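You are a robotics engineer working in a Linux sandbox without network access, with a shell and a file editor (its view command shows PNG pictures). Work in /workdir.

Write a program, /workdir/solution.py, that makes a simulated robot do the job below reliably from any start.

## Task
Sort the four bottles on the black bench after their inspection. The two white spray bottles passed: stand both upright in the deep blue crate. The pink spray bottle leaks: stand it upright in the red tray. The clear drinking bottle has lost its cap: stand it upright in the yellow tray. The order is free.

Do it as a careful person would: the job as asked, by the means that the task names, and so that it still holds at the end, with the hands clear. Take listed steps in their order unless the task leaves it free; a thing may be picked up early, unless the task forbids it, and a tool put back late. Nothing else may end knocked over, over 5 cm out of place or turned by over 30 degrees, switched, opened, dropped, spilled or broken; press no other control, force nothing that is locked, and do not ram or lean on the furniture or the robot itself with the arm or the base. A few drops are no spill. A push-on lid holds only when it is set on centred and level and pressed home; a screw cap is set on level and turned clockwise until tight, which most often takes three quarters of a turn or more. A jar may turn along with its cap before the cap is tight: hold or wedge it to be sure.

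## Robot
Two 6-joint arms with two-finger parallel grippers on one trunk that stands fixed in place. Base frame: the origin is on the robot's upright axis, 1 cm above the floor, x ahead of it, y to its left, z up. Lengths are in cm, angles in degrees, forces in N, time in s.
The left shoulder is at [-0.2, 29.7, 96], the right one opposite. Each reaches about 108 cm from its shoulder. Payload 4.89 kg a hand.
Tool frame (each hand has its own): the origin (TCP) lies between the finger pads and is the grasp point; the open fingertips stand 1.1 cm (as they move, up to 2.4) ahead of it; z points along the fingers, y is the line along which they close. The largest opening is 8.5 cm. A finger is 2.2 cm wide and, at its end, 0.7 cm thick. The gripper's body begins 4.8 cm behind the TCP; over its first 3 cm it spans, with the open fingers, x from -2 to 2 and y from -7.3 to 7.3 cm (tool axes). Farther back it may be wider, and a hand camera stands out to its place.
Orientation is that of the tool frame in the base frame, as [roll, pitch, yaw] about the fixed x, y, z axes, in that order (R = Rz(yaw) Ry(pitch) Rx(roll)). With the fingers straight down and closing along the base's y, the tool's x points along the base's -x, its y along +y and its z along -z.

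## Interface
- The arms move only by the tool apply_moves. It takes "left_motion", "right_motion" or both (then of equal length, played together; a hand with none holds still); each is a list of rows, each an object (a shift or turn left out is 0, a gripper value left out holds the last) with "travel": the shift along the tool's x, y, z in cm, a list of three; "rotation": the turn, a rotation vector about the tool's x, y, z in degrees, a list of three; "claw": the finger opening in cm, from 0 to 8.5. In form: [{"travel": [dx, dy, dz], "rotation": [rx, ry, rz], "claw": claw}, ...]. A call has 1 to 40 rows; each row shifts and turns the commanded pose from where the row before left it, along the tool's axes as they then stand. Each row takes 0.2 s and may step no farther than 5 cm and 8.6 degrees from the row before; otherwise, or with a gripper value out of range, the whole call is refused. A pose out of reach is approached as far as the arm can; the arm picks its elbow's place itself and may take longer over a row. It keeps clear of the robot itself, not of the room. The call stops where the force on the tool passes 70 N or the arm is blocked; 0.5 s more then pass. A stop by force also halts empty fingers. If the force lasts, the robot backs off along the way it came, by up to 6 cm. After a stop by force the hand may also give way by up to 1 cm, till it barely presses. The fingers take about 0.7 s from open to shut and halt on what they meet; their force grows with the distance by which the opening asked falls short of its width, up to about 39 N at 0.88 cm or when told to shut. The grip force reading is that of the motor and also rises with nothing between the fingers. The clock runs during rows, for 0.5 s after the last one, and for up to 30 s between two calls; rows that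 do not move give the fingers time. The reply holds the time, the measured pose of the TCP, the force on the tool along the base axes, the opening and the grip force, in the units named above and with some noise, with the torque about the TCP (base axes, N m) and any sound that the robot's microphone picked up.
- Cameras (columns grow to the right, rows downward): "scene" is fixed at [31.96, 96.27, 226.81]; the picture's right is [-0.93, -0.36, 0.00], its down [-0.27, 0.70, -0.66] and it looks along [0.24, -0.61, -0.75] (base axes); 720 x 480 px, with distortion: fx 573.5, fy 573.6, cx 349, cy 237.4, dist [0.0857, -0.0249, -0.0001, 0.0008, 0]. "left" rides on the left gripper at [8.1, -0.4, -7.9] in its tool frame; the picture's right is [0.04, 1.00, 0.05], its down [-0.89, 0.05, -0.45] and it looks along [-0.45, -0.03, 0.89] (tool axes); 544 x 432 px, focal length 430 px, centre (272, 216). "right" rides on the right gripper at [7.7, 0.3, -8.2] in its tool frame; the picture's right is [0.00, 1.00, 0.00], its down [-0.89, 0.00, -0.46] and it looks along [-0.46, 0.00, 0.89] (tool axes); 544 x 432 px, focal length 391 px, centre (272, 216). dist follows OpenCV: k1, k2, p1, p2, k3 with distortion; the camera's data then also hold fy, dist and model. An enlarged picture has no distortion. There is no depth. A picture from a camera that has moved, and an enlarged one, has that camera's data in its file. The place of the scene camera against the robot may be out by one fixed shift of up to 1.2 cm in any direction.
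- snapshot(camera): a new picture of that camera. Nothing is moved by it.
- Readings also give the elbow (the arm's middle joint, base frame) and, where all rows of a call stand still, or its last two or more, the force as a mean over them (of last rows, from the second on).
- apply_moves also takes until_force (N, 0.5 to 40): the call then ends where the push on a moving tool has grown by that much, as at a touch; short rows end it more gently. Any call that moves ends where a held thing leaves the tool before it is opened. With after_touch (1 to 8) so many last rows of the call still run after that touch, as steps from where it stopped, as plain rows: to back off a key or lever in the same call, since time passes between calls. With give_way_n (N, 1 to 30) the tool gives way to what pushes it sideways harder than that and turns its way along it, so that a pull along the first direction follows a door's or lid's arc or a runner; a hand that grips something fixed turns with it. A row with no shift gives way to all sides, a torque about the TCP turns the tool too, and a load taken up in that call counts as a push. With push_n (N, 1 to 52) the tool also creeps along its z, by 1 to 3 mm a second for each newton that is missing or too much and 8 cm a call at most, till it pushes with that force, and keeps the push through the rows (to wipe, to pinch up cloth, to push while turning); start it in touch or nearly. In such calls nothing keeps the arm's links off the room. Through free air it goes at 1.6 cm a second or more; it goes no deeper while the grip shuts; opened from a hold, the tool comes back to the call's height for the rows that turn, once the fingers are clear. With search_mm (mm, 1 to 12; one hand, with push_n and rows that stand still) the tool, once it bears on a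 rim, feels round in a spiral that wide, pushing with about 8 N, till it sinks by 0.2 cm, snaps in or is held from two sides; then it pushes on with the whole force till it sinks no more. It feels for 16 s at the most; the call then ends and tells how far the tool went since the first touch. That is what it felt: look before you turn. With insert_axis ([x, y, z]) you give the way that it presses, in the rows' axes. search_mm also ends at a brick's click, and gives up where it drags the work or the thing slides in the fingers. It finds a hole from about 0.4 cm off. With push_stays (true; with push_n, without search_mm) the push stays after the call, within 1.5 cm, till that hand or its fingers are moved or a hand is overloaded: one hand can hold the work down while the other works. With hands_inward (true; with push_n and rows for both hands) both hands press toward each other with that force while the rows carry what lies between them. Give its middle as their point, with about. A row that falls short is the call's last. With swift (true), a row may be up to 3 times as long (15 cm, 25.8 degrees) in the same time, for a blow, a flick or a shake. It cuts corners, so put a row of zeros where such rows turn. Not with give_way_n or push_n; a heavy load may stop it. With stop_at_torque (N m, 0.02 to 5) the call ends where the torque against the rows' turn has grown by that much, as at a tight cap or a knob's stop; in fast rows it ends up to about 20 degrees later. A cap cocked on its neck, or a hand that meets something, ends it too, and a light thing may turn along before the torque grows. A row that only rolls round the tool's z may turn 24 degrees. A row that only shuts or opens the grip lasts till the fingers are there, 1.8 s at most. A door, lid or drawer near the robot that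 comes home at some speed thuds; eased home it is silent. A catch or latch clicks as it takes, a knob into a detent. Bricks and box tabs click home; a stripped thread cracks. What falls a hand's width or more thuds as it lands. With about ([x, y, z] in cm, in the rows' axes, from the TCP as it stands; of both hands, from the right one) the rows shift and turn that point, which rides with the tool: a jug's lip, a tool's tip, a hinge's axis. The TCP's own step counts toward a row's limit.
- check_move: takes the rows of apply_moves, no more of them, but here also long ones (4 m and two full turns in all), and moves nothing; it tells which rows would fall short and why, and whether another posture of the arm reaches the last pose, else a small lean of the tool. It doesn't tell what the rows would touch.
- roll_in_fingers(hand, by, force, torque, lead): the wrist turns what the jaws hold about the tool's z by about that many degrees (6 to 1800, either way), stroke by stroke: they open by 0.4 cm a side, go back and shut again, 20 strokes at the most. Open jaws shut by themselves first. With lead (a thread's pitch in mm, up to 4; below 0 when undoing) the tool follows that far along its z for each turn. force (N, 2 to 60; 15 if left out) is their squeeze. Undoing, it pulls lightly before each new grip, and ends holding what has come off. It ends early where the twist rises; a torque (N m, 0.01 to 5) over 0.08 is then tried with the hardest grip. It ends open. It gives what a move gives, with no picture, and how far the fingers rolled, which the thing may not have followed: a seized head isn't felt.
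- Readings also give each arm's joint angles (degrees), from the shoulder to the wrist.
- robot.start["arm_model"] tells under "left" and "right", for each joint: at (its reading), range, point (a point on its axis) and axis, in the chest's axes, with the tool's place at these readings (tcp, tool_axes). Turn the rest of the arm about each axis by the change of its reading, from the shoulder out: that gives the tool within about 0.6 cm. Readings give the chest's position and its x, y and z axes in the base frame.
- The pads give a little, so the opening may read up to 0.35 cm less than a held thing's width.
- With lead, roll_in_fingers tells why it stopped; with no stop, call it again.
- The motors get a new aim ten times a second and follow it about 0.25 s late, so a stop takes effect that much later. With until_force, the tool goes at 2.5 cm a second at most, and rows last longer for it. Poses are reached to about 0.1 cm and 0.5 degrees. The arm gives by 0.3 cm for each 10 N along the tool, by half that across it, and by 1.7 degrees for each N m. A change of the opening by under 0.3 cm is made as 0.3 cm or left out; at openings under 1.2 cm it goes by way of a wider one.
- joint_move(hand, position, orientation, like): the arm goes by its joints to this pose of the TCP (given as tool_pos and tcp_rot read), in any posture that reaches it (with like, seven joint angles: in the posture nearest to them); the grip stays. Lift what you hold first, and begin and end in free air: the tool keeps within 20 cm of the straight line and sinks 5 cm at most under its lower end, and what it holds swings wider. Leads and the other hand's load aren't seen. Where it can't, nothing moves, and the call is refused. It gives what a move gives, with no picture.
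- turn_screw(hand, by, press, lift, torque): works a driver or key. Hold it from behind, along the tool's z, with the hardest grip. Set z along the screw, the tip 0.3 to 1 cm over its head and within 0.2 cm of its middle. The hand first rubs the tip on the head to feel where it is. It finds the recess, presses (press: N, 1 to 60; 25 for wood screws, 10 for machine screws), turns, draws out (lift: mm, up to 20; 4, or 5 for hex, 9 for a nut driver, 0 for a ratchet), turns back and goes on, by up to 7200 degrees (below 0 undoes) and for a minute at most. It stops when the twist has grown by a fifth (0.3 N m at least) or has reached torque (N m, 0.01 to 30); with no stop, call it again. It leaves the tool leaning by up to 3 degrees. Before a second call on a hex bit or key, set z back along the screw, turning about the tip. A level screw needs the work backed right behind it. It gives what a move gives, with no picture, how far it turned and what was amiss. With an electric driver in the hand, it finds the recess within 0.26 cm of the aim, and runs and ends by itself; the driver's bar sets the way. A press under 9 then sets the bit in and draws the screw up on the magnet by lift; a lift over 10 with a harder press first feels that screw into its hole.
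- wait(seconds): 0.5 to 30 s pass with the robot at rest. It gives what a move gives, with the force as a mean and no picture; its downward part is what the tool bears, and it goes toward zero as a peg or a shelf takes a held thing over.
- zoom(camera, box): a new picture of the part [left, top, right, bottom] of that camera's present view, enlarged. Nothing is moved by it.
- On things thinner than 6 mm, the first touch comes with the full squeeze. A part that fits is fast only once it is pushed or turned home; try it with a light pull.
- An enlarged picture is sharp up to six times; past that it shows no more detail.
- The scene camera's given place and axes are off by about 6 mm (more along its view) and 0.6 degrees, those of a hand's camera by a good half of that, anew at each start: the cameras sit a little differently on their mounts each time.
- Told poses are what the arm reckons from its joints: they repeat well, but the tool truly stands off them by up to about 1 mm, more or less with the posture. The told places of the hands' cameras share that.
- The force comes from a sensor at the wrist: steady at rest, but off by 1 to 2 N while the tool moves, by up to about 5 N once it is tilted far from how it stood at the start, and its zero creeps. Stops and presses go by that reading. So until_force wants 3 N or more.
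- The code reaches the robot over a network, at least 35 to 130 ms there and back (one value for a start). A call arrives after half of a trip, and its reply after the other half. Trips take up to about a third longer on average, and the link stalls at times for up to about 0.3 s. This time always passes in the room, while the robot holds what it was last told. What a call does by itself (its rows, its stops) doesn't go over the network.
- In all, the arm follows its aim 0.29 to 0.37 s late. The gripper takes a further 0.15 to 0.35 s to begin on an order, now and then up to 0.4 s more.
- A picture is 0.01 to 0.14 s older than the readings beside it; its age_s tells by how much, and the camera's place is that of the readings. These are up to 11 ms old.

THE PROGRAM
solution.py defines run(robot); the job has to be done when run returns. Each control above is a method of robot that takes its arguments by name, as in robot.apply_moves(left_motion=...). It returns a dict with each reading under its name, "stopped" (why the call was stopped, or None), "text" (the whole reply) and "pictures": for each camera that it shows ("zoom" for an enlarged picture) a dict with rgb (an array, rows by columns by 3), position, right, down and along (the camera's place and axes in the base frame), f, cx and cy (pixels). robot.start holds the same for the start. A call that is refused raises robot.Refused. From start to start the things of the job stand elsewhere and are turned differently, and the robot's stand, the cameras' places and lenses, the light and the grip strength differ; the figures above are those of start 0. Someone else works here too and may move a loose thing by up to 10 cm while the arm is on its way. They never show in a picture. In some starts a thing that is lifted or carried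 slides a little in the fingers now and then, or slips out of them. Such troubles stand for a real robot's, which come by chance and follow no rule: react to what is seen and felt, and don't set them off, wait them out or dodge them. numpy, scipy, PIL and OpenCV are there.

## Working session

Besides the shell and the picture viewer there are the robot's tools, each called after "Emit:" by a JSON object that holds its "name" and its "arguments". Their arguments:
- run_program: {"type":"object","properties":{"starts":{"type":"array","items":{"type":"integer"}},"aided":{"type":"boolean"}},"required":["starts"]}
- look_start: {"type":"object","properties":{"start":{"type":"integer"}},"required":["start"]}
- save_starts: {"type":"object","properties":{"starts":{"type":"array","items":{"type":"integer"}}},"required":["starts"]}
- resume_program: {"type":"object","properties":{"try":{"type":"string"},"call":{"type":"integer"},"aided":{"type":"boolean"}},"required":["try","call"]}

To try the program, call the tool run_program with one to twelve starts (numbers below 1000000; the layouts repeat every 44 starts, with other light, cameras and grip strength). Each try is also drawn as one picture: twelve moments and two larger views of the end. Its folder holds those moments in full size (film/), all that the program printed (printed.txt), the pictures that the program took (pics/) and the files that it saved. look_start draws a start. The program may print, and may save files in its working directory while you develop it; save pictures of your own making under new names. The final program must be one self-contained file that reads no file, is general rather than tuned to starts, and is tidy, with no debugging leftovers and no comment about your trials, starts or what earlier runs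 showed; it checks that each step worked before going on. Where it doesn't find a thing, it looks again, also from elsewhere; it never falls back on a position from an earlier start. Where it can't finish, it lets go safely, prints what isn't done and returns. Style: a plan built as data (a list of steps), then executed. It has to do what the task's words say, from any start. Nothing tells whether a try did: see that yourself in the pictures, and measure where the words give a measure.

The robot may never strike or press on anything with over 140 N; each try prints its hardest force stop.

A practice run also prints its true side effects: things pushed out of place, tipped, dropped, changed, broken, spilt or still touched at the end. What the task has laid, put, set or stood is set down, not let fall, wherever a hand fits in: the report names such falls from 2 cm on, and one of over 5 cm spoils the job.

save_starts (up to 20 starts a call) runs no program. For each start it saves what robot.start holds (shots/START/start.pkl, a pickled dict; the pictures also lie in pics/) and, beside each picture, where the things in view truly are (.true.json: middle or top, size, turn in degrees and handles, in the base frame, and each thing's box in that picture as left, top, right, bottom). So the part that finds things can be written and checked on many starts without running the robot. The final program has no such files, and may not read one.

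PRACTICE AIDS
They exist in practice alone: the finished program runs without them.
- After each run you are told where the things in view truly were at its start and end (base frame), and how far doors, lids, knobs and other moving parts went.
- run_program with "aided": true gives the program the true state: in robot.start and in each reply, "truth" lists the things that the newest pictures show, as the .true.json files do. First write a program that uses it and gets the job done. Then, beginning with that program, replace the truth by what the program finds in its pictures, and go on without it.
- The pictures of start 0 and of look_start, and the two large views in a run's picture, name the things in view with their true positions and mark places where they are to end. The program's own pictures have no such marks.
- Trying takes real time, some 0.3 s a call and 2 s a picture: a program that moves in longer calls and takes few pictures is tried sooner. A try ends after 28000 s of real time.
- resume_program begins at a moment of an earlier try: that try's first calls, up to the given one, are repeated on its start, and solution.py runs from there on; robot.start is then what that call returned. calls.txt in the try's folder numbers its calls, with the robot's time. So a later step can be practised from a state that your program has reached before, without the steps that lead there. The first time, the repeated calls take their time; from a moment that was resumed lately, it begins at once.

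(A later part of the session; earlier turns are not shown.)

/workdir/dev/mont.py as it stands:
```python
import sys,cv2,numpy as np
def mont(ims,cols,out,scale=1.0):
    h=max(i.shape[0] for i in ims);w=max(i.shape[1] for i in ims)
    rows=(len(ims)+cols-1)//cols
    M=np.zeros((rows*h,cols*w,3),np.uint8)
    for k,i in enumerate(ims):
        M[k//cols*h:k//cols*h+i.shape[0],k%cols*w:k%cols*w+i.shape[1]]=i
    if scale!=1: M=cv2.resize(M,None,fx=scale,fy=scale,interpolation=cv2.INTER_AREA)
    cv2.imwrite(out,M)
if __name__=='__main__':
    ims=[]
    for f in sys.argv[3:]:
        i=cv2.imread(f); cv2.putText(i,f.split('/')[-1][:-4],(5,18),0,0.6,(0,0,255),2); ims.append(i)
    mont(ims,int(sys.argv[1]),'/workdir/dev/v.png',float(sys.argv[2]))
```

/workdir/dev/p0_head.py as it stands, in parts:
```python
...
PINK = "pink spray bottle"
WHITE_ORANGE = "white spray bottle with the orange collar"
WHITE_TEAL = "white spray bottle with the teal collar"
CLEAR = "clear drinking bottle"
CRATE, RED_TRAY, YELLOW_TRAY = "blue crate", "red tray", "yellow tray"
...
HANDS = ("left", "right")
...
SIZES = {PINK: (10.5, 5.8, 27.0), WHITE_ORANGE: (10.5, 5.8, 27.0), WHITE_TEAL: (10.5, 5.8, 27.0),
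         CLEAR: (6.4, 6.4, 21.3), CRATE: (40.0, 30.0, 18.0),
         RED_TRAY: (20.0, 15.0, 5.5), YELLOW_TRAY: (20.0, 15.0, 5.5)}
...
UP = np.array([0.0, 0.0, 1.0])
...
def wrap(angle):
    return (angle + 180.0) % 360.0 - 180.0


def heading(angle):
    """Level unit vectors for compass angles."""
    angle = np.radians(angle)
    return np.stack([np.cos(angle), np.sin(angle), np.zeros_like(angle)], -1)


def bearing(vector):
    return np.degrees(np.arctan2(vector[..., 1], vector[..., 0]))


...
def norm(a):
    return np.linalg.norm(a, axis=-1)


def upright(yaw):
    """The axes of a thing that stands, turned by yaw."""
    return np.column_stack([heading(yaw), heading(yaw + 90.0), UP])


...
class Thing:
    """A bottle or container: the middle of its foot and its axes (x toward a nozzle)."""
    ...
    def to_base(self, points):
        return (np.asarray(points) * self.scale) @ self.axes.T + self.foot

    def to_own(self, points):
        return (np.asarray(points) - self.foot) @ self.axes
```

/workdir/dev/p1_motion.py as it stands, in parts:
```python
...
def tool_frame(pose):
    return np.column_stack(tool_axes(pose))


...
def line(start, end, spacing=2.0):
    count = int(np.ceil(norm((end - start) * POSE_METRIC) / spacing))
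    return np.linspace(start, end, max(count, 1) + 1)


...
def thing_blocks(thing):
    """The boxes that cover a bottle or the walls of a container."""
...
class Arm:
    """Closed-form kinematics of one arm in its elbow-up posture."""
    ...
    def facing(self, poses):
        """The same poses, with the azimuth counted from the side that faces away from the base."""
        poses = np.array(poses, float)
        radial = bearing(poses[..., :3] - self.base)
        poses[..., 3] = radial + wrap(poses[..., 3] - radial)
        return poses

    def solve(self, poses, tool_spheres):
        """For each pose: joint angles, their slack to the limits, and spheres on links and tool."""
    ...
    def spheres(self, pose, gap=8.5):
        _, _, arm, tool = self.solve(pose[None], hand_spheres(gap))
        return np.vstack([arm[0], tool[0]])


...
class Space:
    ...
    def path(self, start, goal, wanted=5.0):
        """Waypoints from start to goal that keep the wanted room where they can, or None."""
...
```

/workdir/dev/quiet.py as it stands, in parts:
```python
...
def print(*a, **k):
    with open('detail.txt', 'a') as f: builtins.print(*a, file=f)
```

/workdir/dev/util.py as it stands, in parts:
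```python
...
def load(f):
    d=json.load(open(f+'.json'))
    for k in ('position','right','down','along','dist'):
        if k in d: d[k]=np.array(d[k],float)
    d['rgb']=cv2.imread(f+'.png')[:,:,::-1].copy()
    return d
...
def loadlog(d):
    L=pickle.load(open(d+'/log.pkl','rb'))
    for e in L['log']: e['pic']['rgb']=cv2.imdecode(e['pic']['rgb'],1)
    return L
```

View /workdir/dev/v.png

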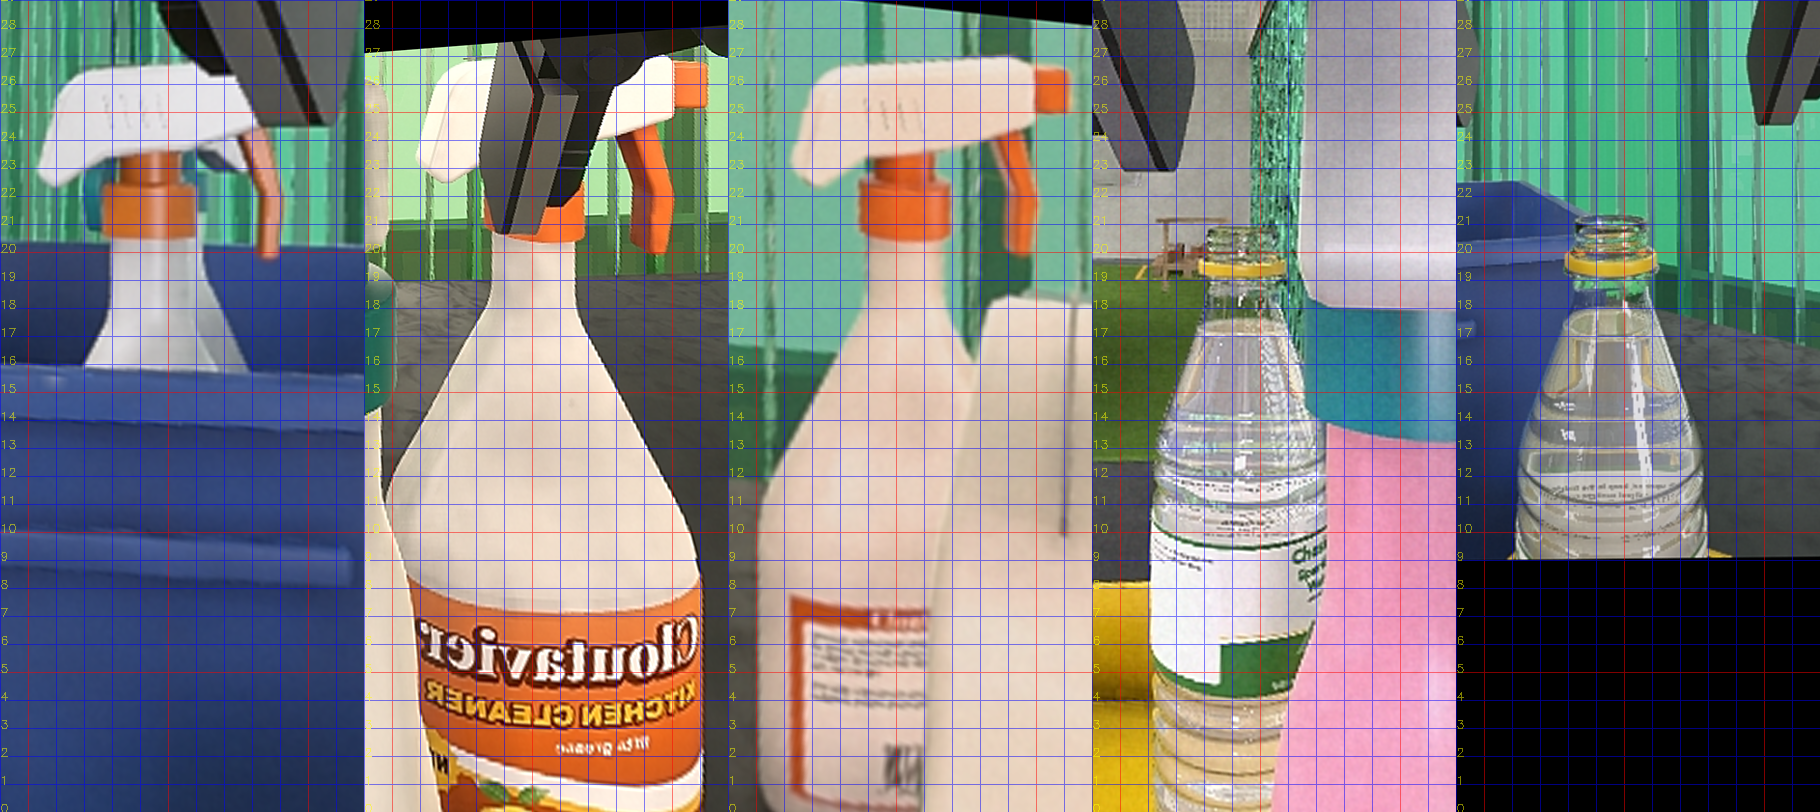

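```bash
cd /workdir && cat > dev/p2_vision.py <<'E'
# ---------------------------------------------------------------- pictures and shape models

UNSEEN, DARK, GREY, WHITE, GREEN, ROSE, RED, ORANGE, YELLOW, TEAL, BLUE, OTHER = COLOURS = range(12)

# Colour, range of hue, least saturation; later rows win.
HUES = [(OTHER, -90, 270, 0.25), (GREEN, 53.5, 170, 0.25), (ROSE, -50, 2, 0.15), (RED, -20, 13, 0.52),
        (RED, 2, 13, 0.35), (ORANGE, 13, 33, 0.35), (YELLOW, 33, 53.5, 0.45), (TEAL, 170, 200, 0.3),
        (BLUE, 208, 245, 0.3)]


def white_balanced(rgb):
    """The picture as floats, with the cast removed that its dark greys show."""
    image = cv2.GaussianBlur(rgb.astype(np.float32), (0, 0), 0.7) / 255 + 0.008
    pixels = image[::4, ::4].reshape(-1, 3)
    tints = np.log(pixels[(pixels.min(1) > 0.1) & (pixels.max(1) < 0.6)])
    tints -= tints.mean(1, keepdims=True)
    cast = np.zeros(3, np.float32)
    for radius in (0.25, 0.15, 0.1, 0.1):
        near = tints[norm(tints - cast) < radius]
        if len(near) > 50:
            cast = np.median(near, 0)
    unclipped = np.clip((1.0 - image.min(2, keepdims=True)) / 0.15, 0, 1)
    return image * np.exp(-cast * unclipped)


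def colour_labels(image):
    hue, saturation, value = cv2.split(cv2.cvtColor(image, cv2.COLOR_RGB2HSV))
    hue = (hue + 90) % 360 - 90
    labels = (DARK + np.digitize(value, (0.4, 0.54))).astype(np.uint8)
    for colour, low, high, least in HUES:
        labels[(hue >= low) & (hue < high) & (saturation > least) & (saturation * value > 0.06)] = colour
    labels[(labels == ROSE) & (value < 0.35)] = DARK
    return labels


class View:
    """One picture: its colours, without the robot's own parts, and where it was taken from."""

    def __init__(self, camera, picture, correction):
        self.camera, self.correction = camera, correction
        self.told_position = np.array(picture["position"], float)
        self.told_axes = np.column_stack([picture[axis] for axis in ("right", "down", "along")])
        self.focal = np.array([picture["f"], picture.get("fy", picture["f"])])
        self.centre = np.array([picture["cx"], picture["cy"]]) - 0.5
        rgb = np.ascontiguousarray(picture["rgb"], np.uint8)
        if picture.get("dist") is not None:
            lens = np.vstack([np.column_stack([np.diag(self.focal), self.centre]), UP])
            rgb = cv2.undistort(rgb, lens, np.array(picture["dist"], float))
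        image = white_balanced(rgb)
        self.paleness = image.min(2)
        self.labels = colour_labels(image)
        blank = (rgb.max(2) == 0).astype(np.uint8)
        self.labels[cv2.morphologyEx(blank, cv2.MORPH_OPEN, np.ones((3, 3))) > 0] = UNSEEN
        self.labels[[0, -1]] = self.labels[:, [0, -1]] = UNSEEN
        self.align()

    def align(self):
        """Applies the camera's correction: a shift and a turn in its own axes."""
        self.position = self.told_position + self.told_axes @ self.correction[:3]
        self.axes = self.told_axes @ Rotation.from_rotvec(self.correction[3:]).as_matrix()

    def project(self, points):
        local = (points - self.position) @ self.axes
        return local[..., :2] / np.maximum(local[..., 2:], 0.01) * self.focal + self.centre

    def pixel_index(self, points):
        pixels = np.clip(self.project(points) + 0.5, 0, np.array(self.labels.shape[::-1]) - 1).astype(int)
        return pixels[..., 1], pixels[..., 0]

    def colours_at(self, points):
        return self.labels[self.pixel_index(points)]

    def hide(self, points):
        """Blanks out the convex body with these corners."""
        points = points[(points - self.position) @ self.axes[:, 2] > 1.0]
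        if len(points) > 2:
            cv2.fillConvexPoly(self.labels, cv2.convexHull(self.project(points).astype(np.int32)), UNSEEN)

    def hide_spheres(self, spheres):
        for sphere in spheres:
            self.hide(sphere[:3] + sphere[3] * BALL)

    def screened(self, points, blocks):
        """Which of the points have one of the boxes between them and the camera."""
        if not len(blocks):
            return np.zeros(len(points), bool)
        blocks = np.asarray(blocks)
        along = np.column_stack([blocks[:, 3:5], np.zeros(len(blocks))])
        axes = np.stack([along, np.cross(UP, along), np.broadcast_to(UP, along.shape)], 1)
        eye = np.einsum("bij,bj->bi", axes, self.position - blocks[:, :3])
        rays = np.einsum("bij,pj->pbi", axes, points - self.position) + 1e-9
        half = (blocks[:, 5:8] + 0.9 * blocks[:, 8:]) * np.sign(rays)
        enter, leave = ((-half - eye) / rays).max(2), ((half - eye) / rays).min(2)
        return ((enter < leave) & (enter > 0) & (enter < 1)).any(1)


@dataclass
class Part:
    """A convex piece of a thing: its corners, points well inside it, and the colours it may show."""
    corners: np.ndarray
    marks: np.ndarray
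    colours: tuple


def loft(colours, rings, squareness=2.0, spokes=4):
    """A part given by level rings (height, half length, half width)."""
    angles = np.radians(np.arange(0, 360, 15))
    ring = np.column_stack([np.cos(angles), np.sin(angles)])
    ring = np.sign(ring.round(6)) * np.abs(ring) ** (2.0 / squareness)
    rings = np.array(rings, float)
    corners = [(*(point * half), z) for z, *half in rings for point in ring]
    inner = np.clip(rings[:, 0], min(rings[0, 0] + 1, rings[:, 0].mean()), max(rings[-1, 0] - 1, rings[:, 0].mean()))
    marks = [(*(point * np.maximum(half - 1.1, 0)), z) for z, half in zip(inner, rings[:, 1:])
             for point in ring[::len(ring) // spokes]]
    return Part(np.array(corners), np.array(marks), colours)


def slab(colours, side_view, half_width, marks):
    """A flat part given by its outline as seen from the side."""
    corners = [(x, y, z) for x, z in side_view for y in (-half_width, half_width)]
    return Part(np.array(corners), np.array([(x, 0.0, z) for x, z in marks]), colours)


def spray_parts(body, trim):
    return [loft((body, trim, WHITE), [(0.1, 4.7, 2.4), (1, 5.25, 2.9), (5, 5.25, 2.9), (9, 5.25, 2.9)], 2.6),
            loft((body,), [(9, 5.25, 2.9), (10, 5.2, 2.8), (11.5, 4.8, 2.6), (13, 4.1, 2.3), (15, 2.9, 2.0),
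                           (17.6, 1.5, 1.5)], 2.3, 6),
            loft((body,), [(17.5, 1.45, 1.45), (20.7, 1.45, 1.45)], spokes=1),
            loft((trim,), [(20.6, 1.65, 1.65), (22.5, 1.65, 1.65)], spokes=2),
            slab((WHITE,), [(-4.1, 23), (-3.3, 25.6), (-2.4, 26.4), (3.5, 26.9), (4.6, 26.8), (4.6, 24.9),
                            (-3.4, 22.5)], 1.2, [(-3, 24), (-2, 25.3), (0, 25.2), (2, 25.5), (3.6, 25.7)]),
            slab((trim,), [(4.6, 25), (5.85, 25), (5.85, 26.6), (4.6, 26.6)], 0.8, [(5.2, 25.5), (5.3, 26)]),
            slab((trim,), [(3.3, 24.3), (4.1, 24.3), (4.75, 22), (4.6, 19.9), (3.9, 19.9)], 0.6,
                 [(4.3, 20.8), (4.3, 22)])]


def tray_parts(colour):
    return [loft((colour,), [(0, 10, 7.5), (5.5, 10, 7.5)], 40.0, 24)]


BALL = loft((), [(np.sin(a), np.cos(a), np.cos(a)) for a in np.radians([-80, -45, -15, 15, 45, 80])]).corners[::3]
MODELS = {PINK: spray_parts(ROSE, TEAL), WHITE_ORANGE: spray_parts(WHITE, ORANGE), WHITE_TEAL: spray_parts(WHITE, TEAL),
          CLEAR: [loft((WHITE, GREY), [(z, r, r) for z, r in ((0.2, 2.7), (1.5, 3.15), (6, 3.15), (8, 3.15),
                                                               (10, 3.15), (12.5, 3.15), (14.5, 2.75), (17.3, 1.6))]),
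                  loft((YELLOW,), [(19.3, 1.6, 1.6), (19.9, 1.6, 1.6)], spokes=1)],
          CRATE: [loft((BLUE,), [(0, 17.5, 12.7), (8, 18.2, 13.3), (16.3, 18.9, 13.9)], 14.0, 24),
                  loft((BLUE,), [(16.3, 20, 15), (18, 20, 15)], 14.0, 24)],
          RED_TRAY: tray_parts(RED), YELLOW_TRAY: tray_parts(YELLOW)}


def colour_votes(colours):
    """How much each colour in a picture speaks for a part of these colours being there."""
    votes = np.full(len(COLOURS), -0.4)
    votes[[UNSEEN, DARK, GREEN]] = 0.0, -1.5, -1.5
    if WHITE in colours:
        votes[GREY] = 0.3
    votes[list(colours)] = 1.0
    return votes


def outline(thing, view):
    """Points on the thing's silhouette, the outward normals there, and the parts they belong to."""
    pieces, cones = [], []
    for index, part in enumerate(MODELS[thing.name]):
        corners = thing.to_base(part.corners)
        rays = corners - view.position
        sight = rays.mean(0) / norm(rays.mean(0))
        flat = rays / np.maximum(rays @ sight, 0.1)[:, None] @ np.linalg.svd(sight[None])[2][1:].T
        first = rays[cv2.convexHull(1000 * flat.astype(np.float32), returnPoints=False)[:, 0]]
        edges = np.roll(first, -1, 0) - first
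        normals = np.cross(first, edges)
        normals *= (-np.sign(normals @ sight) / np.maximum(norm(normals), 1e-9))[:, None]
        run = np.r_[0, np.cumsum(norm(np.cross(edges, sight)))]
        at = np.interp(np.arange(0.1, run[-1], max(0.6, run[-1] / 90)), run, np.arange(len(run)))
        edge = at.astype(int)
        pieces.append((first[edge] + edges[edge] * (at % 1)[:, None], normals[edge], np.full(len(edge), index)))
        cones.append(normals)
    rays, normals, parts = map(np.concatenate, zip(*pieces))
    outer = np.all([((rays + 0.25 * normals) @ cone.T).max(1) > 0.1 for cone in cones], 0)
    return rays[outer] + view.position, normals[outer], parts[outer]


def find_edges(thing, view, blocks, reach):
    """For the visible points of the silhouette: normals, how far out the picture's edge lies, and how surely."""
    points, normals, parts = outline(thing, view)
    visible = view.colours_at(points) != UNSEEN
    visible[visible] = ~view.screened(points[visible], blocks)
    points, normals, parts = points[visible], normals[visible], parts[visible]
    if not len(points):
        return points, normals, np.zeros(0), np.zeros(0)
    step = np.maximum(0.6 * norm(points - view.position) / view.focal[0], reach / 10)
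    probes = points[:, None] + (step[:, None] * np.arange(-13, 14))[..., None] * normals[:, None]
    labels = view.colours_at(probes)
    shows = np.array([[colour in part.colours for colour in COLOURS] for part in MODELS[thing.name]])[parts]
    paleness = cv2.remap(view.paleness, view.project(probes).astype(np.float32), None, cv2.INTER_LINEAR)
    inside = np.maximum(np.take_along_axis(shows, labels, 1) & (labels > WHITE), 1.6 * paleness * shows[:, [WHITE]])
    fall = (inside[:, 1:-3] - inside[:, 3:-1]) + 0.5 * (inside[:, :-4] - inside[:, 4:])
    fall[(labels[:, :-4] == UNSEEN) | (labels[:, 4:] == UNSEEN)] = 0
    offsets = np.arange(-11, 12)
    best = np.argmax(fall * np.exp(-0.5 * (offsets / 7.0) ** 2), 1)
    peak = np.maximum(fall, 0) ** 2 * (np.abs(offsets - offsets[best, None]) <= 2)
    found = step * (peak @ offsets) / (peak.sum(1) + 1e-9)
    return points, normals, found, np.clip((np.sqrt(peak.max(1)) - 0.08) / 0.4, 0, 1)


def blocks_without(things, name):
    return [b for other in things.values() if other.name != name for b in thing_blocks(other)]


def in_sight(thing, view):
    return np.any(view.colours_at(thing.to_base(np.vstack([part.marks for part in MODELS[thing.name]]))) != UNSEEN)
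E
cat > dev/vlib.py <<'E'
import sys,time; sys.path.insert(0,'/workdir/dev')
from util import *
for _f in ('p0_head','p1_motion','p2_vision'): exec(open('/workdir/dev/%s.py'%_f).read())
np.set_printoptions(precision=2,suppress=True,linewidth=200)
SHORT={PINK:'pink',WHITE_ORANGE:'w-or',WHITE_TEAL:'w-tl',CLEAR:'clear',CRATE:'crate',RED_TRAY:'red',YELLOW_TRAY:'yel'}
def rpose(arms,r,hand):
    f=Rotation.from_euler('xyz', r[hand + '_tcp_rot'], degrees=True).as_matrix(); az = bearing(f[:, 1]) - 90
    return arms[hand].facing([*r[hand + '_tool_pos'], az, np.degrees(np.arctan2(-f[2, 2], f[:, 2] @ heading(az)))])
def finger_corners(gap,side):
    tip=np.interp(gap,(0,3,6,8.5),(2.4,2.3,1.85,1.1))
    return np.array([(s*x,side*(gap/2+y),tip+z) for x,z,ys in ((1.5,0.4,(-0.4,1.1)),(1.8,-3.5,(-0.4,2.6)),(2.4,-6.5,(-0.4,4.5))) for s in(-1,1) for y in ys])
def mkview(e,arms,corr):
    v=View(e['cam'],e['pic'],corr[e['cam']])
    for h in HANDS:
        p=rpose(arms,e['r'],h); g=e['r'][h+'_finger_gap']
        if h==e['cam']:
            for s in(-1,1): v.hide(finger_corners(g,s)@tool_frame(p).T+p[:3])
        else: v.hide_spheres(arms[h].spheres(p,g)+[0,0,0,1.5])
    v.rgb=e['pic']['rgb']
    if 'dist' in e['pic']: v.rgb=cv2.undistort(v.rgb,np.vstack([np.column_stack([np.diag(v.focal), v.centre]), UP]),e['pic']['dist'])
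    return v
def tthings(e): return {n:Thing(n,foot.copy(),upright(yaw),sc.copy()) for n,(foot,yaw,sc,tilt) in e['things'].items()}
PAL=np.array([(60,0,60),(30,30,30),(128,128,128),(255,255,255),(0,140,0),(255,150,200),(255,0,0),(255,128,0),(255,255,0),(0,200,200),(0,0,255),(150,100,50)],np.uint8)[:,::-1]
def draw(v,things,reach=0.5,s=2,lab=False):
    im=cv2.resize(np.ascontiguousarray(PAL[v.labels] if lab else v.rgb[:,:,::-1]),None,fx=s,fy=s,interpolation=cv2.INTER_NEAREST if lab else cv2.INTER_CUBIC)
    for n,t in things.items():
        if not in_sight(t,v): continue
        P,N,d,w=find_edges(t,v,blocks_without(things,n),reach)
        for p,q,ww in zip(v.project(P),v.project(P+N*d[:,None]),w):
            cv2.circle(im,tuple(((p+.5)*s).astype(int).tolist()),1,(255,0,255) if ww>0.3 else (0,0,0),-1)
            if ww>0.3: cv2.line(im,tuple(((p+.5)*s).astype(int).tolist()),tuple(((q+.5)*s).astype(int).tolist()),(255,255,0),1)
    return im
E
cat > /tmp/a.py <<'E'
exec(open('dev/vlib.py').read())
L=loadlog('runs/006_start11'); arms={h:Arm(h,L['start']) for h in HANDS}; corr={c:np.zeros(6) for c in('left','right','scene')}
E=[e for e in L['log'] if e['tag']=='survey']
t=time.time();V=[mkview(e,arms,corr) for e in E];print(time.time()-t)
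th=tthings(E[0])
t=time.time()
for v in V:
    for n in th:
        if in_sight(th[n],v): find_edges(th[n],v,blocks_without(th,n),1)
print(time.time()-t)
mont([draw(V[k],th if not lab else {},1,1.2,lab) for lab in(0,1) for k in (4,8,9)],3,'dev/v.png')
E
python3 /tmp/a.py
```

```text
0.7690165042877197
0.1441049575805664
```

View /workdir/dev/v.png

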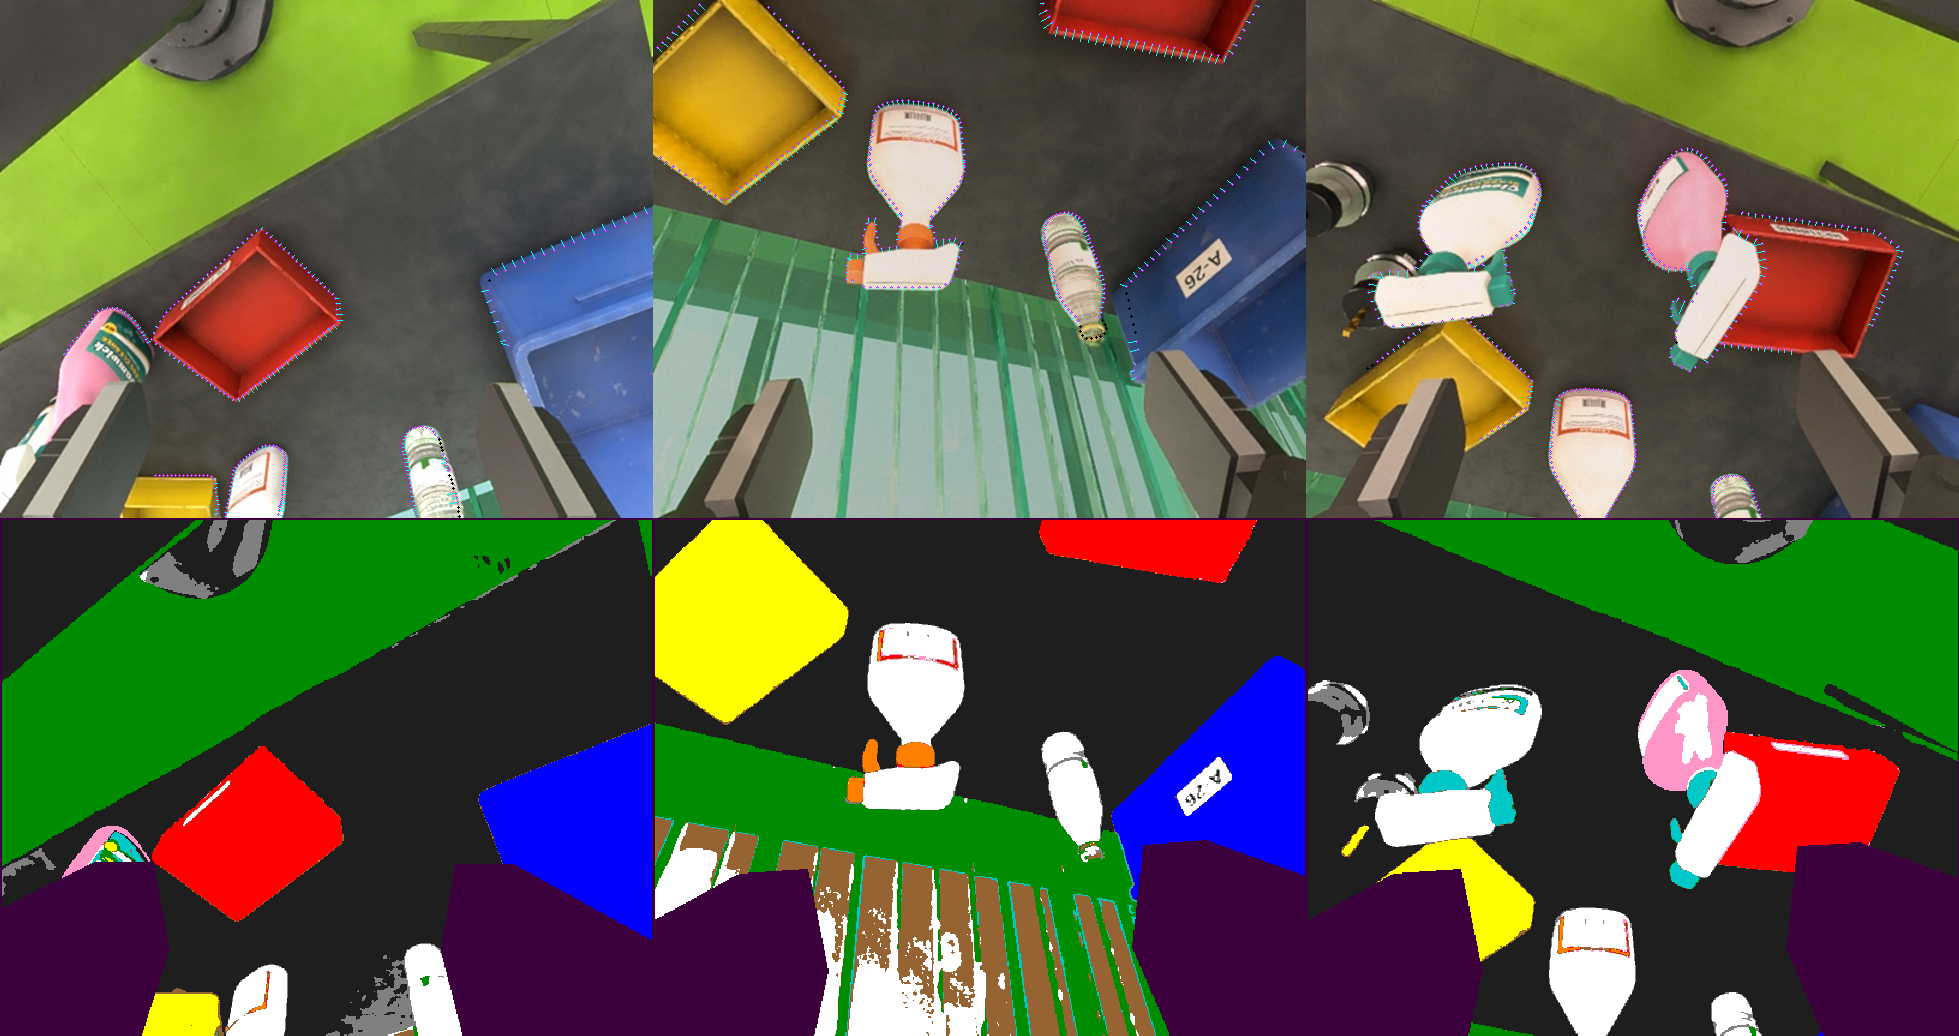

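```bash
cd /workdir && cat >> dev/p2_vision.py <<'E'


def adjust(things, views, others, reaches, height_spread=0.01, calibrate=False):
    """The things moved so that their silhouettes meet the edges in the views.

    The unknowns are one shared change of height, then place, turn and size of each
    thing and, when calibrating, the correction of each camera.
    """
    cameras = {view.camera: view.correction for view in views} if calibrate else {}
    spreads = [height_spread]
    for thing in things:
        spreads += [3.0, 3.0, 0.5] + [0.05 if thing.name == CRATE else 0.002] * 3
    for camera in cameras:
        spreads += [1.0] * 3 + [0.01] * 3 if camera == "scene" else [0.25] * 3 + [0.005] * 3
    stiffness = 1.0 / np.square(spreads)
    state = np.concatenate([np.zeros(1 + 6 * len(things)), *cameras.values()])
    for reach in reaches:
        everything = {**others, **{thing.name: thing for thing in things}}
        equations = [(np.zeros((0, len(state))), [], [], [])]
        for index, thing in enumerate(things):
            blocks = blocks_without(everything, thing.name)
            for view in (view for view in views if in_sight(thing, view)):
                points, normals, found, sureness = find_edges(thing, view, blocks, reach)
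                rows = np.zeros((len(points), len(state)))
                rows[:, 0] = normals[:, 2]
                rows[:, 1 + 6 * index:7 + 6 * index] = np.column_stack([
                    normals[:, :2], np.cross(points - thing.foot, normals)[:, 2],
                    normals @ thing.axes * thing.to_own(points)])
                if calibrate:
                    first = 1 + 6 * (len(things) + list(cameras).index(view.camera))
                    rows[:, first:first + 6] = -np.hstack([normals @ view.axes,
                                                           np.cross(points - view.position, normals) @ view.axes])
                noise = EDGE_NOISE[thing.name] + norm(points - view.position) / view.focal[0]
                equations.append((rows, found, noise, sureness * 30.0 / (30.0 + sureness.sum())))
        rows, found, noise, weights = map(np.concatenate, zip(*equations))
        change = np.zeros(len(state))
        for slack in (reach, reach / 2, reach / 4):
            trust = weights / noise ** 2 / (1 + ((found - rows @ change) / np.maximum(slack, noise)) ** 2) ** 2
            change = np.linalg.solve(rows.T * trust @ rows + np.diag(stiffness),
                                     rows.T @ (trust * found) - stiffness * state)
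        state += change
        changes = change[1:].reshape(-1, 6)
        things = [Thing(thing.name, thing.foot + (*own[:2], change[0]), upright(np.degrees(own[2])) @ thing.axes,
                        thing.scale * (1 + own[3:])) for thing, own in zip(things, changes)]
        for correction, own in zip(cameras.values(), changes[len(things):]):
            correction += own
        for view in views:
            view.align()
    return things


EDGE_NOISE = {name: 0.3 if name == CRATE else 0.15 if name == CLEAR else 0.08 for name in SIZES}
E
cat > /tmp/a.py <<'E'
exec(open('dev/vlib.py').read())
R={n:[] for n in SIZES}
for d in sorted(glob.glob('runs/00[56]*')):
    L=loadlog(d); arms={h:Arm(h,L['start']) for h in HANDS}; corr={c:np.zeros(6) for c in('left','right','scene')}
    E=[e for e in L['log'] if e['tag']=='survey']
    V=[mkview(e,arms,corr) for e in E]; th=tthings(E[0])
    t=time.time()
    out=adjust(list(th.values()),V,{},(3,2,1.2,0.8,0.5,0.5),2,True)
    print(d[5:],'%.1fs'%(time.time()-t),'dz %.2f'%(out[0].foot[2]-th[out[0].name].foot[2]),' '.join('%s %.2f/%.0f'%(SHORT[o.name],norm((o.foot-th[o.name].foot)[:2]),wrap(o.yaw-th[o.name].yaw)) for o in out),[o.size-th[o.name].size for o in out if o.name==CRATE][0])
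    o={t.name:t for t in out}
    for v in V[:-1]:
        for n,t in o.items():
            if in_sight(t,v):
                P,N,f,w=find_edges(t,v,blocks_without(o,n),1.0); k=w>0.5
                R[n].append(np.column_stack([t.to_own(P[k])/t.scale,N[k]@t.axes,f[k]]))
pickle.dump({n:np.vstack(r) for n,r in R.items()},open('/tmp/R.pkl','wb'))
E
python3 /tmp/a.py; cat > /tmp/b.py <<'E'
exec(open('dev/vlib.py').read())
R=pickle.load(open('/tmp/R.pkl','rb'))
def tab(name,r,zs):
    print(name)
    for a,b in zip(zs[:-1],zs[1:]):
        k=r[(r[:,2]>=a)&(r[:,2]<b)]; ang=np.degrees(np.arctan2(np.abs(k[:,4]),k[:,3]))
        print('  z',a,b,' '.join('%6.2f(%4d)'%(np.median(k[m,6]) if m.sum() else 0,m.sum()) for lo,hi in((0,20),(20,70),(70,110),(110,160),(160,181)) for m in [(ang>=lo)&(ang<hi)]))
tab('spray',np.vstack([R[n] for n in(PINK,WHITE_ORANGE,WHITE_TEAL)]),[-1,.5,1.5,5,9,11,13,15,17.5,20.6,22.4,24,25.5,28])
tab('clear',R[CLEAR],[-1,.5,2,6,10,13,15,18,21])
tab('tray',np.vstack([R[RED_TRAY],R[YELLOW_TRAY]]),[-1,.3,2.7,5.2,6])
tab('crate',R[CRATE],[-1,.3,8,16.2,17,19])
E
python3 /tmp/b.py
```

```text
005_start13 0.5s dz 0.41 pink 0.31/1 w-or 0.58/-1 w-tl 0.44/0 red 0.29/-0 yel 0.76/-0 crate 1.39/-1 clear 0.82/-8 [ 1.35  1.18 -0.34]
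005_start4 0.6s dz 0.40 pink 0.68/1 w-or 0.81/1 w-tl 0.56/0 red 0.99/-0 yel 0.82/0 crate 1.63/-1 clear 0.99/7 [ 1.51  0.81 -0.44]
005_start5 1.2s dz 0.53 pink 0.67/-1 w-or 0.44/0 w-tl 0.37/1 red 0.62/0 yel 0.64/0 crate 1.42/-0 clear 0.97/5 [ 1.66  0.98 -0.47]
005_start8 0.6s dz 0.91 pink 0.70/0 w-or 0.34/0 w-tl 0.68/1 red 0.86/-0 yel 0.41/-1 crate 1.22/0 clear 0.49/-2 [ 1.45  0.2  -0.64]
006_start0 0.9s dz 0.35 pink 0.61/1 w-or 0.30/1 w-tl 0.46/1 red 0.74/1 yel 0.26/-1 crate 1.35/1 clear 0.59/-6 [ 1.23  1.17 -0.47]
006_start11 0.7s dz 0.58 pink 0.69/1 w-or 0.79/-0 w-tl 0.54/1 red 0.48/-1 yel 0.85/-0 crate 1.64/-0 clear 0.95/1 [ 1.3   1.01 -0.15]
006_start12 0.4s dz 0.70 pink 0.43/-1 w-or 0.20/-1 w-tl 0.18/1 red 0.56/-0 yel 0.26/-0 crate 1.29/-0 clear 0.58/-4 [ 1.11  1.2  -0.28]
006_start14 1.1s dz 0.66 pink 0.65/-0 w-or 0.63/-1 w-tl 0.77/0 red 0.96/-1 yel 0.65/-1 crate 1.30/0 clear 0.82/2 [ 1.83  1.43 -0.75]
006_start17 1.3s dz 0.39 pink 0.33/-0 w-or 0.38/0 w-tl 0.45/0 red 0.62/0 yel 0.31/0 crate 1.42/-0 clear 0.35/-1 [ 1.01 -0.37 -0.17]
006_start2 0.8s dz 0.52 pink 0.06/2 w-or 0.10/0 w-tl 0.56/0 red 0.20/0 yel 0.09/-0 crate 0.80/0 clear 0.46/-6 [ 1.6   1.46 -0.83]
006_start21 1.5s dz 0.43 pink 0.39/0 w-or 0.42/0 w-tl 0.53/1 red 0.44/0 yel 0.75/-1 crate 0.40/-0 clear 0.56/2 [ 0.23  0.17 -0.53]
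006_start24 0.8s dz 0.93 pink 0.86/0 w-or 0.82/1 w-tl 0.86/-0 red 1.26/0 yel 0.54/0 crate 1.61/-0 clear 1.15/-2 [ 1.32  0.74 -1.01]
006_start3 0.6s dz 0.95 pink 0.97/-0 w-or 0.55/0 w-tl 0.50/2 red 0.91/1 yel 0.88/0 crate 1.69/0 clear 0.93/1 [ 1.83  1.07 -0.87]
006_start6 1.0s dz 0.55 pink 0.56/0 w-or 0.77/-1 w-tl 0.90/0 red 0.99/-0 yel 0.76/-1 crate 1.58/-0 clear 1.19/8 [ 1.93  1.06 -0.67]
006_start7 0.5s dz 0.05 pink 0.29/-2 w-or 0.38/-0 w-tl 0.40/1 red 0.64/-0 yel 0.34/-1 crate 0.75/0 clear 0.48/3 [ 1.05  0.07 -0.2 ]
006_start9 1.4s dz 0.58 pink 0.50/0 w-or 0.93/-1 w-tl 0.63/-0 red 0.68/-0 yel 0.64/0 crate 1.58/0 clear 1.09/5 [ 1.62  0.77 -0.72]
spray
  z -1 0.5   0.09(  90)   0.08( 203)   0.09( 504)   0.10( 175)   0.06(  59)
  z 0.5 1.5   0.09( 183)   0.04( 551)   0.06(1120)   0.06( 488)   0.08( 214)
  z 1.5 5   0.08( 103)   0.04( 380)   0.02( 314)   0.03( 319)   0.08( 137)
  z 5 9   0.09( 155)   0.07( 542)   0.04( 564)   0.07( 502)   0.09( 210)
  z 9 11   0.15( 198)   0.19( 466)   0.15( 456)   0.20( 445)   0.11( 162)
  z 11 13   0.09(  86)   0.14( 258)   0.13( 223)   0.11( 287)   0.05(  91)
  z 13 15   0.04(  54)   0.05( 218)   0.05( 148)   0.04( 228)   0.01(  66)
  z 15 17.5   0.05(  47)   0.12( 236)   0.23( 130)   0.10( 231)   0.06(  67)
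  z 17.5 20.6  -0.08( 134)  -0.05( 223)  -0.00( 248)   0.04( 214)  -0.05( 150)
  z 20.6 22.4  -0.05( 152)  -0.05( 274)  -0.05( 130)  -0.05( 163)  -0.05( 114)
  z 22.4 24  -0.13(  45)  -0.05( 125)  -0.10( 320)  -0.13( 211)  -0.13( 215)
  z 24 25.5  -0.15( 101)  -0.15(  83)  -0.05( 345)  -0.14( 112)  -0.09(  29)
  z 25.5 28  -0.15( 182)  -0.15( 104)  -0.05(1150)  -0.07(  89)   0.04( 152)
clear
  z -1 0.5   0.14(  63)   0.18( 185)   0.16( 100)   0.13( 147)   0.14(  37)
  z 0.5 2  -0.00(  36)  -0.02(  91)  -0.01(  57)  -0.03( 125)  -0.02(  28)
  z 2 6  -0.01(  43)  -0.03( 133)  -0.07(  54)  -0.02( 140)  -0.00(  55)
  z 6 10   0.12(  44)   0.09( 144)   0.09(  82)   0.10( 145)   0.13(  46)
  z 10 13   0.02(  34)   0.10( 107)   0.09(  50)   0.08( 103)   0.09(  36)
  z 13 15  -0.02(  29)   0.01(  71)   0.04(  30)   0.02(  73)   0.10(  22)
  z 15 18   0.18(  24)   0.13(  80)   0.19(  49)   0.11(  68)   0.21(  41)
  z 18 21  -0.24(  13)  -0.23(  51)  -0.25(  29)  -0.21(  72)  -0.15(  15)
tray
  z -1 0.3   0.05( 719)  -0.05(  62)   0.05(2294)   0.05(  69)   0.05(1158)
  z 0.3 2.7   0.05(  39)   0.15( 110)   0.06( 103)   0.16( 135)   0.07(  34)
  z 2.7 5.2   0.05(  42)   0.15( 124)   0.15( 103)   0.16( 141)   0.06(  39)
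  z 5.2 6   0.05(1259)   0.05(  85)   0.05(2784)  -0.05(  70)   0.05( 781)
crate
  z -1 0.3   0.05( 176)   0.38(  23)   0.06( 949)   0.45(  75)   0.05( 710)
  z 0.3 8   0.20(  10)   0.83(  96)   0.35(  71)   0.65( 152)   0.25(  39)
  z 8 16.2  -0.32(   5)   0.16(  70)  -0.06(  28)   0.05(  86)  -0.48(  22)
  z 16.2 17   0.03(   9)  -1.04(  11)  -0.05( 267)  -0.93(  21)  -0.45(  51)
  z 17 19   0.05( 424)  -0.06(  65)  -0.05( 905)  -0.75(  25)   0.05( 116)
```

```bash
cd /workdir && cat > dev/c_shape.py <<'E'
exec(open('dev/vlib.py').read())
import inspect
src=open('dev/p2_vision.py').read(); src=src[src.index('def adjust('):]; src=src[:src.index('    return things\n')+18]
exec(src.replace('def adjust(','def adjcam(').replace('[3.0, 3.0, 0.5] + [0.05 if thing.name == CRATE else 0.002] * 3','[1e-4]*6'))
R={n:[] for n in SIZES}; C={}
for d in sorted(glob.glob('runs/00[56]*')):
    if d.endswith('start9'): continue
    L=loadlog(d); arms={h:Arm(h,L['start']) for h in HANDS}; corr={c:np.zeros(6) for c in('left','right','scene')}
    E=[]
    for e in L['log']:
        if e['held']: break
        if e['tag']=='survey' or e['cam']!='scene': E.append(e)
    V=[mkview(e,arms,corr) for e in E]; th=tthings(E[0])
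    adjcam([t for n,t in th.items() if n not in(CRATE,CLEAR)],V,th,(3,2,1.2,0.8,0.5,0.5),1e-4,True)
    C[d]=corr
    for v in V:
        if v.camera=='scene': continue
        for n,t in th.items():
            if in_sight(t,v):
                P,N,f,w=find_edges(t,v,blocks_without(th,n),1.5 if n==CRATE else 0.5); k=w>0.5
                R[n].append(np.column_stack([t.to_own(P[k])/t.scale,N[k]@t.axes,f[k]]))
pickle.dump(C,open('/tmp/C.pkl','wb'))
for c in ('left','right','scene'):
    a=np.array([k[c] for k in C.values()])*[1,1,1,57,57,57]; print(c,a.mean(0),a.std(0))
R={n:np.vstack(r) for n,r in R.items()}
def tab(name,r,zs):
    print(name)
    for a,b in zip(zs[:-1],zs[1:]):
        k=r[(r[:,2]>=a)&(r[:,2]<b)]; ang=np.degrees(np.arctan2(np.abs(k[:,4]),k[:,3]))
        print('  z %4.1f'%a,' '.join('%5.2f(%d)'%(np.mean(np.sort(k[m,6])[m.sum()//5:m.sum()-m.sum()//5]) if m.sum() else 0,m.sum()) for lo,hi in((0,20),(20,70),(70,110),(110,160),(160,181)) for m in [(ang>=lo)&(ang<hi)]))
tab('white',np.vstack([R[n] for n in(WHITE_ORANGE,WHITE_TEAL)]),[-1,.5,1.5,9,11,13,15,17.5,20.6,22.4,24,25.5,28])
tab('clear',R[CLEAR],[-1,.5,2,6,10,13,15,18,21])
tab('tray',np.vstack([R[RED_TRAY],R[YELLOW_TRAY]]),[-1,.3,5.2,6])
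tab('crate',R[CRATE],[-1,.3,8,16.2,17,19])
E
python3 dev/c_shape.py; cat > /tmp/a.py <<'E'
exec(open('dev/vlib.py').read())
C=pickle.load(open('/tmp/C.pkl','rb')); ims=[]
for d,ks in (('runs/006_start0',(2,3,7)),('runs/006_start14',(2,3,7))):
    L=loadlog(d); arms={h:Arm(h,L['start']) for h in HANDS}
    for k in ks: e=L['log'][k]; ims.append(draw(mkview(e,arms,C[d]),tthings(e),1.5,1.15))
mont(ims,3,'dev/v.png')
E
python3 /tmp/a.py
```

```text
left [ 0.07 -0.11  0.07 -0.14 -0.04 -0.1 ] [0.19 0.13 0.41 0.16 0.2  0.13]
right [-0.06 -0.07 -0.12 -0.28 -0.06  0.01] [0.18 0.18 0.37 0.21 0.25 0.17]
scene [ 0.13  0.05  0.18  0.04 -0.02 -0.04] [0.46 0.42 0.75 0.27 0.24 0.27]
white
  z -1.0  0.15(73)  0.15(144)  0.12(276)  0.11(96)  0.12(35)
  z  0.5  0.18(127)  0.11(378)  0.09(747)  0.07(295)  0.10(92)
  z  1.5  0.12(134)  0.08(511)  0.03(475)  0.05(475)  0.08(195)
  z  9.0  0.19(144)  0.21(365)  0.14(596)  0.19(392)  0.11(163)
  z 11.0  0.13(39)  0.15(157)  0.08(207)  0.12(177)  0.05(70)
  z 13.0 -0.00(27)  0.07(147)  0.05(177)  0.03(145)  0.00(52)
  z 15.0  0.07(28)  0.13(156)  0.20(155)  0.10(156)  0.06(50)
  z 17.5 -0.06(113) -0.01(181) -0.01(278)  0.01(155) -0.04(99)
  z 20.6  0.05(103) -0.01(159)  0.00(119) -0.07(125) -0.07(73)
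  z 22.4  0.04(26) -0.06(108) -0.10(266) -0.13(142) -0.13(150)
  z 24.0 -0.10(77) -0.12(55) -0.04(260) -0.11(70) -0.09(36)
  z 25.5 -0.01(133) -0.09(76) -0.00(824)  0.04(93)  0.12(136)
clear
  z -1.0  0.17(60)  0.22(185)  0.22(104)  0.20(170)  0.19(42)
  z  0.5 -0.00(43)  0.05(100) -0.02(53) -0.00(129)  0.02(43)
  z  2.0  0.01(44) -0.03(183) -0.13(74) -0.03(170)  0.06(66)
  z  6.0  0.12(53)  0.12(240)  0.07(113)  0.10(222)  0.16(51)
  z 10.0  0.10(40)  0.13(191)  0.07(86)  0.07(176)  0.13(45)
  z 13.0  0.15(30)  0.07(104)  0.03(60)  0.03(100)  0.15(37)
  z 15.0  0.26(52)  0.20(135)  0.17(90)  0.20(155)  0.29(44)
  z 18.0 -0.31(42) -0.29(158) -0.30(89) -0.31(170) -0.36(45)
tray
  z -1.0  0.13(806)  0.08(68)  0.07(2501)  0.08(72)  0.15(1252)
  z  0.3  0.17(87)  0.24(229)  0.12(279)  0.24(327)  0.16(77)
  z  5.2  0.12(1321)  0.08(88)  0.10(3036)  0.03(78)  0.06(916)
crate
  z -1.0  1.12(176)  1.32(24)  0.77(1040)  1.34(55)  1.13(670)
  z  0.3  1.27(6)  1.54(81)  1.16(92)  1.54(139)  1.21(34)
  z  8.0  0.90(2)  1.02(74)  0.82(42)  1.05(110)  0.73(13)
  z 16.2  0.13(14)  0.06(20)  0.07(252)  0.07(55)  0.38(88)
  z 17.0 -0.15(412) -0.02(63) -0.08(837)  0.05(49) -0.10(147)
```

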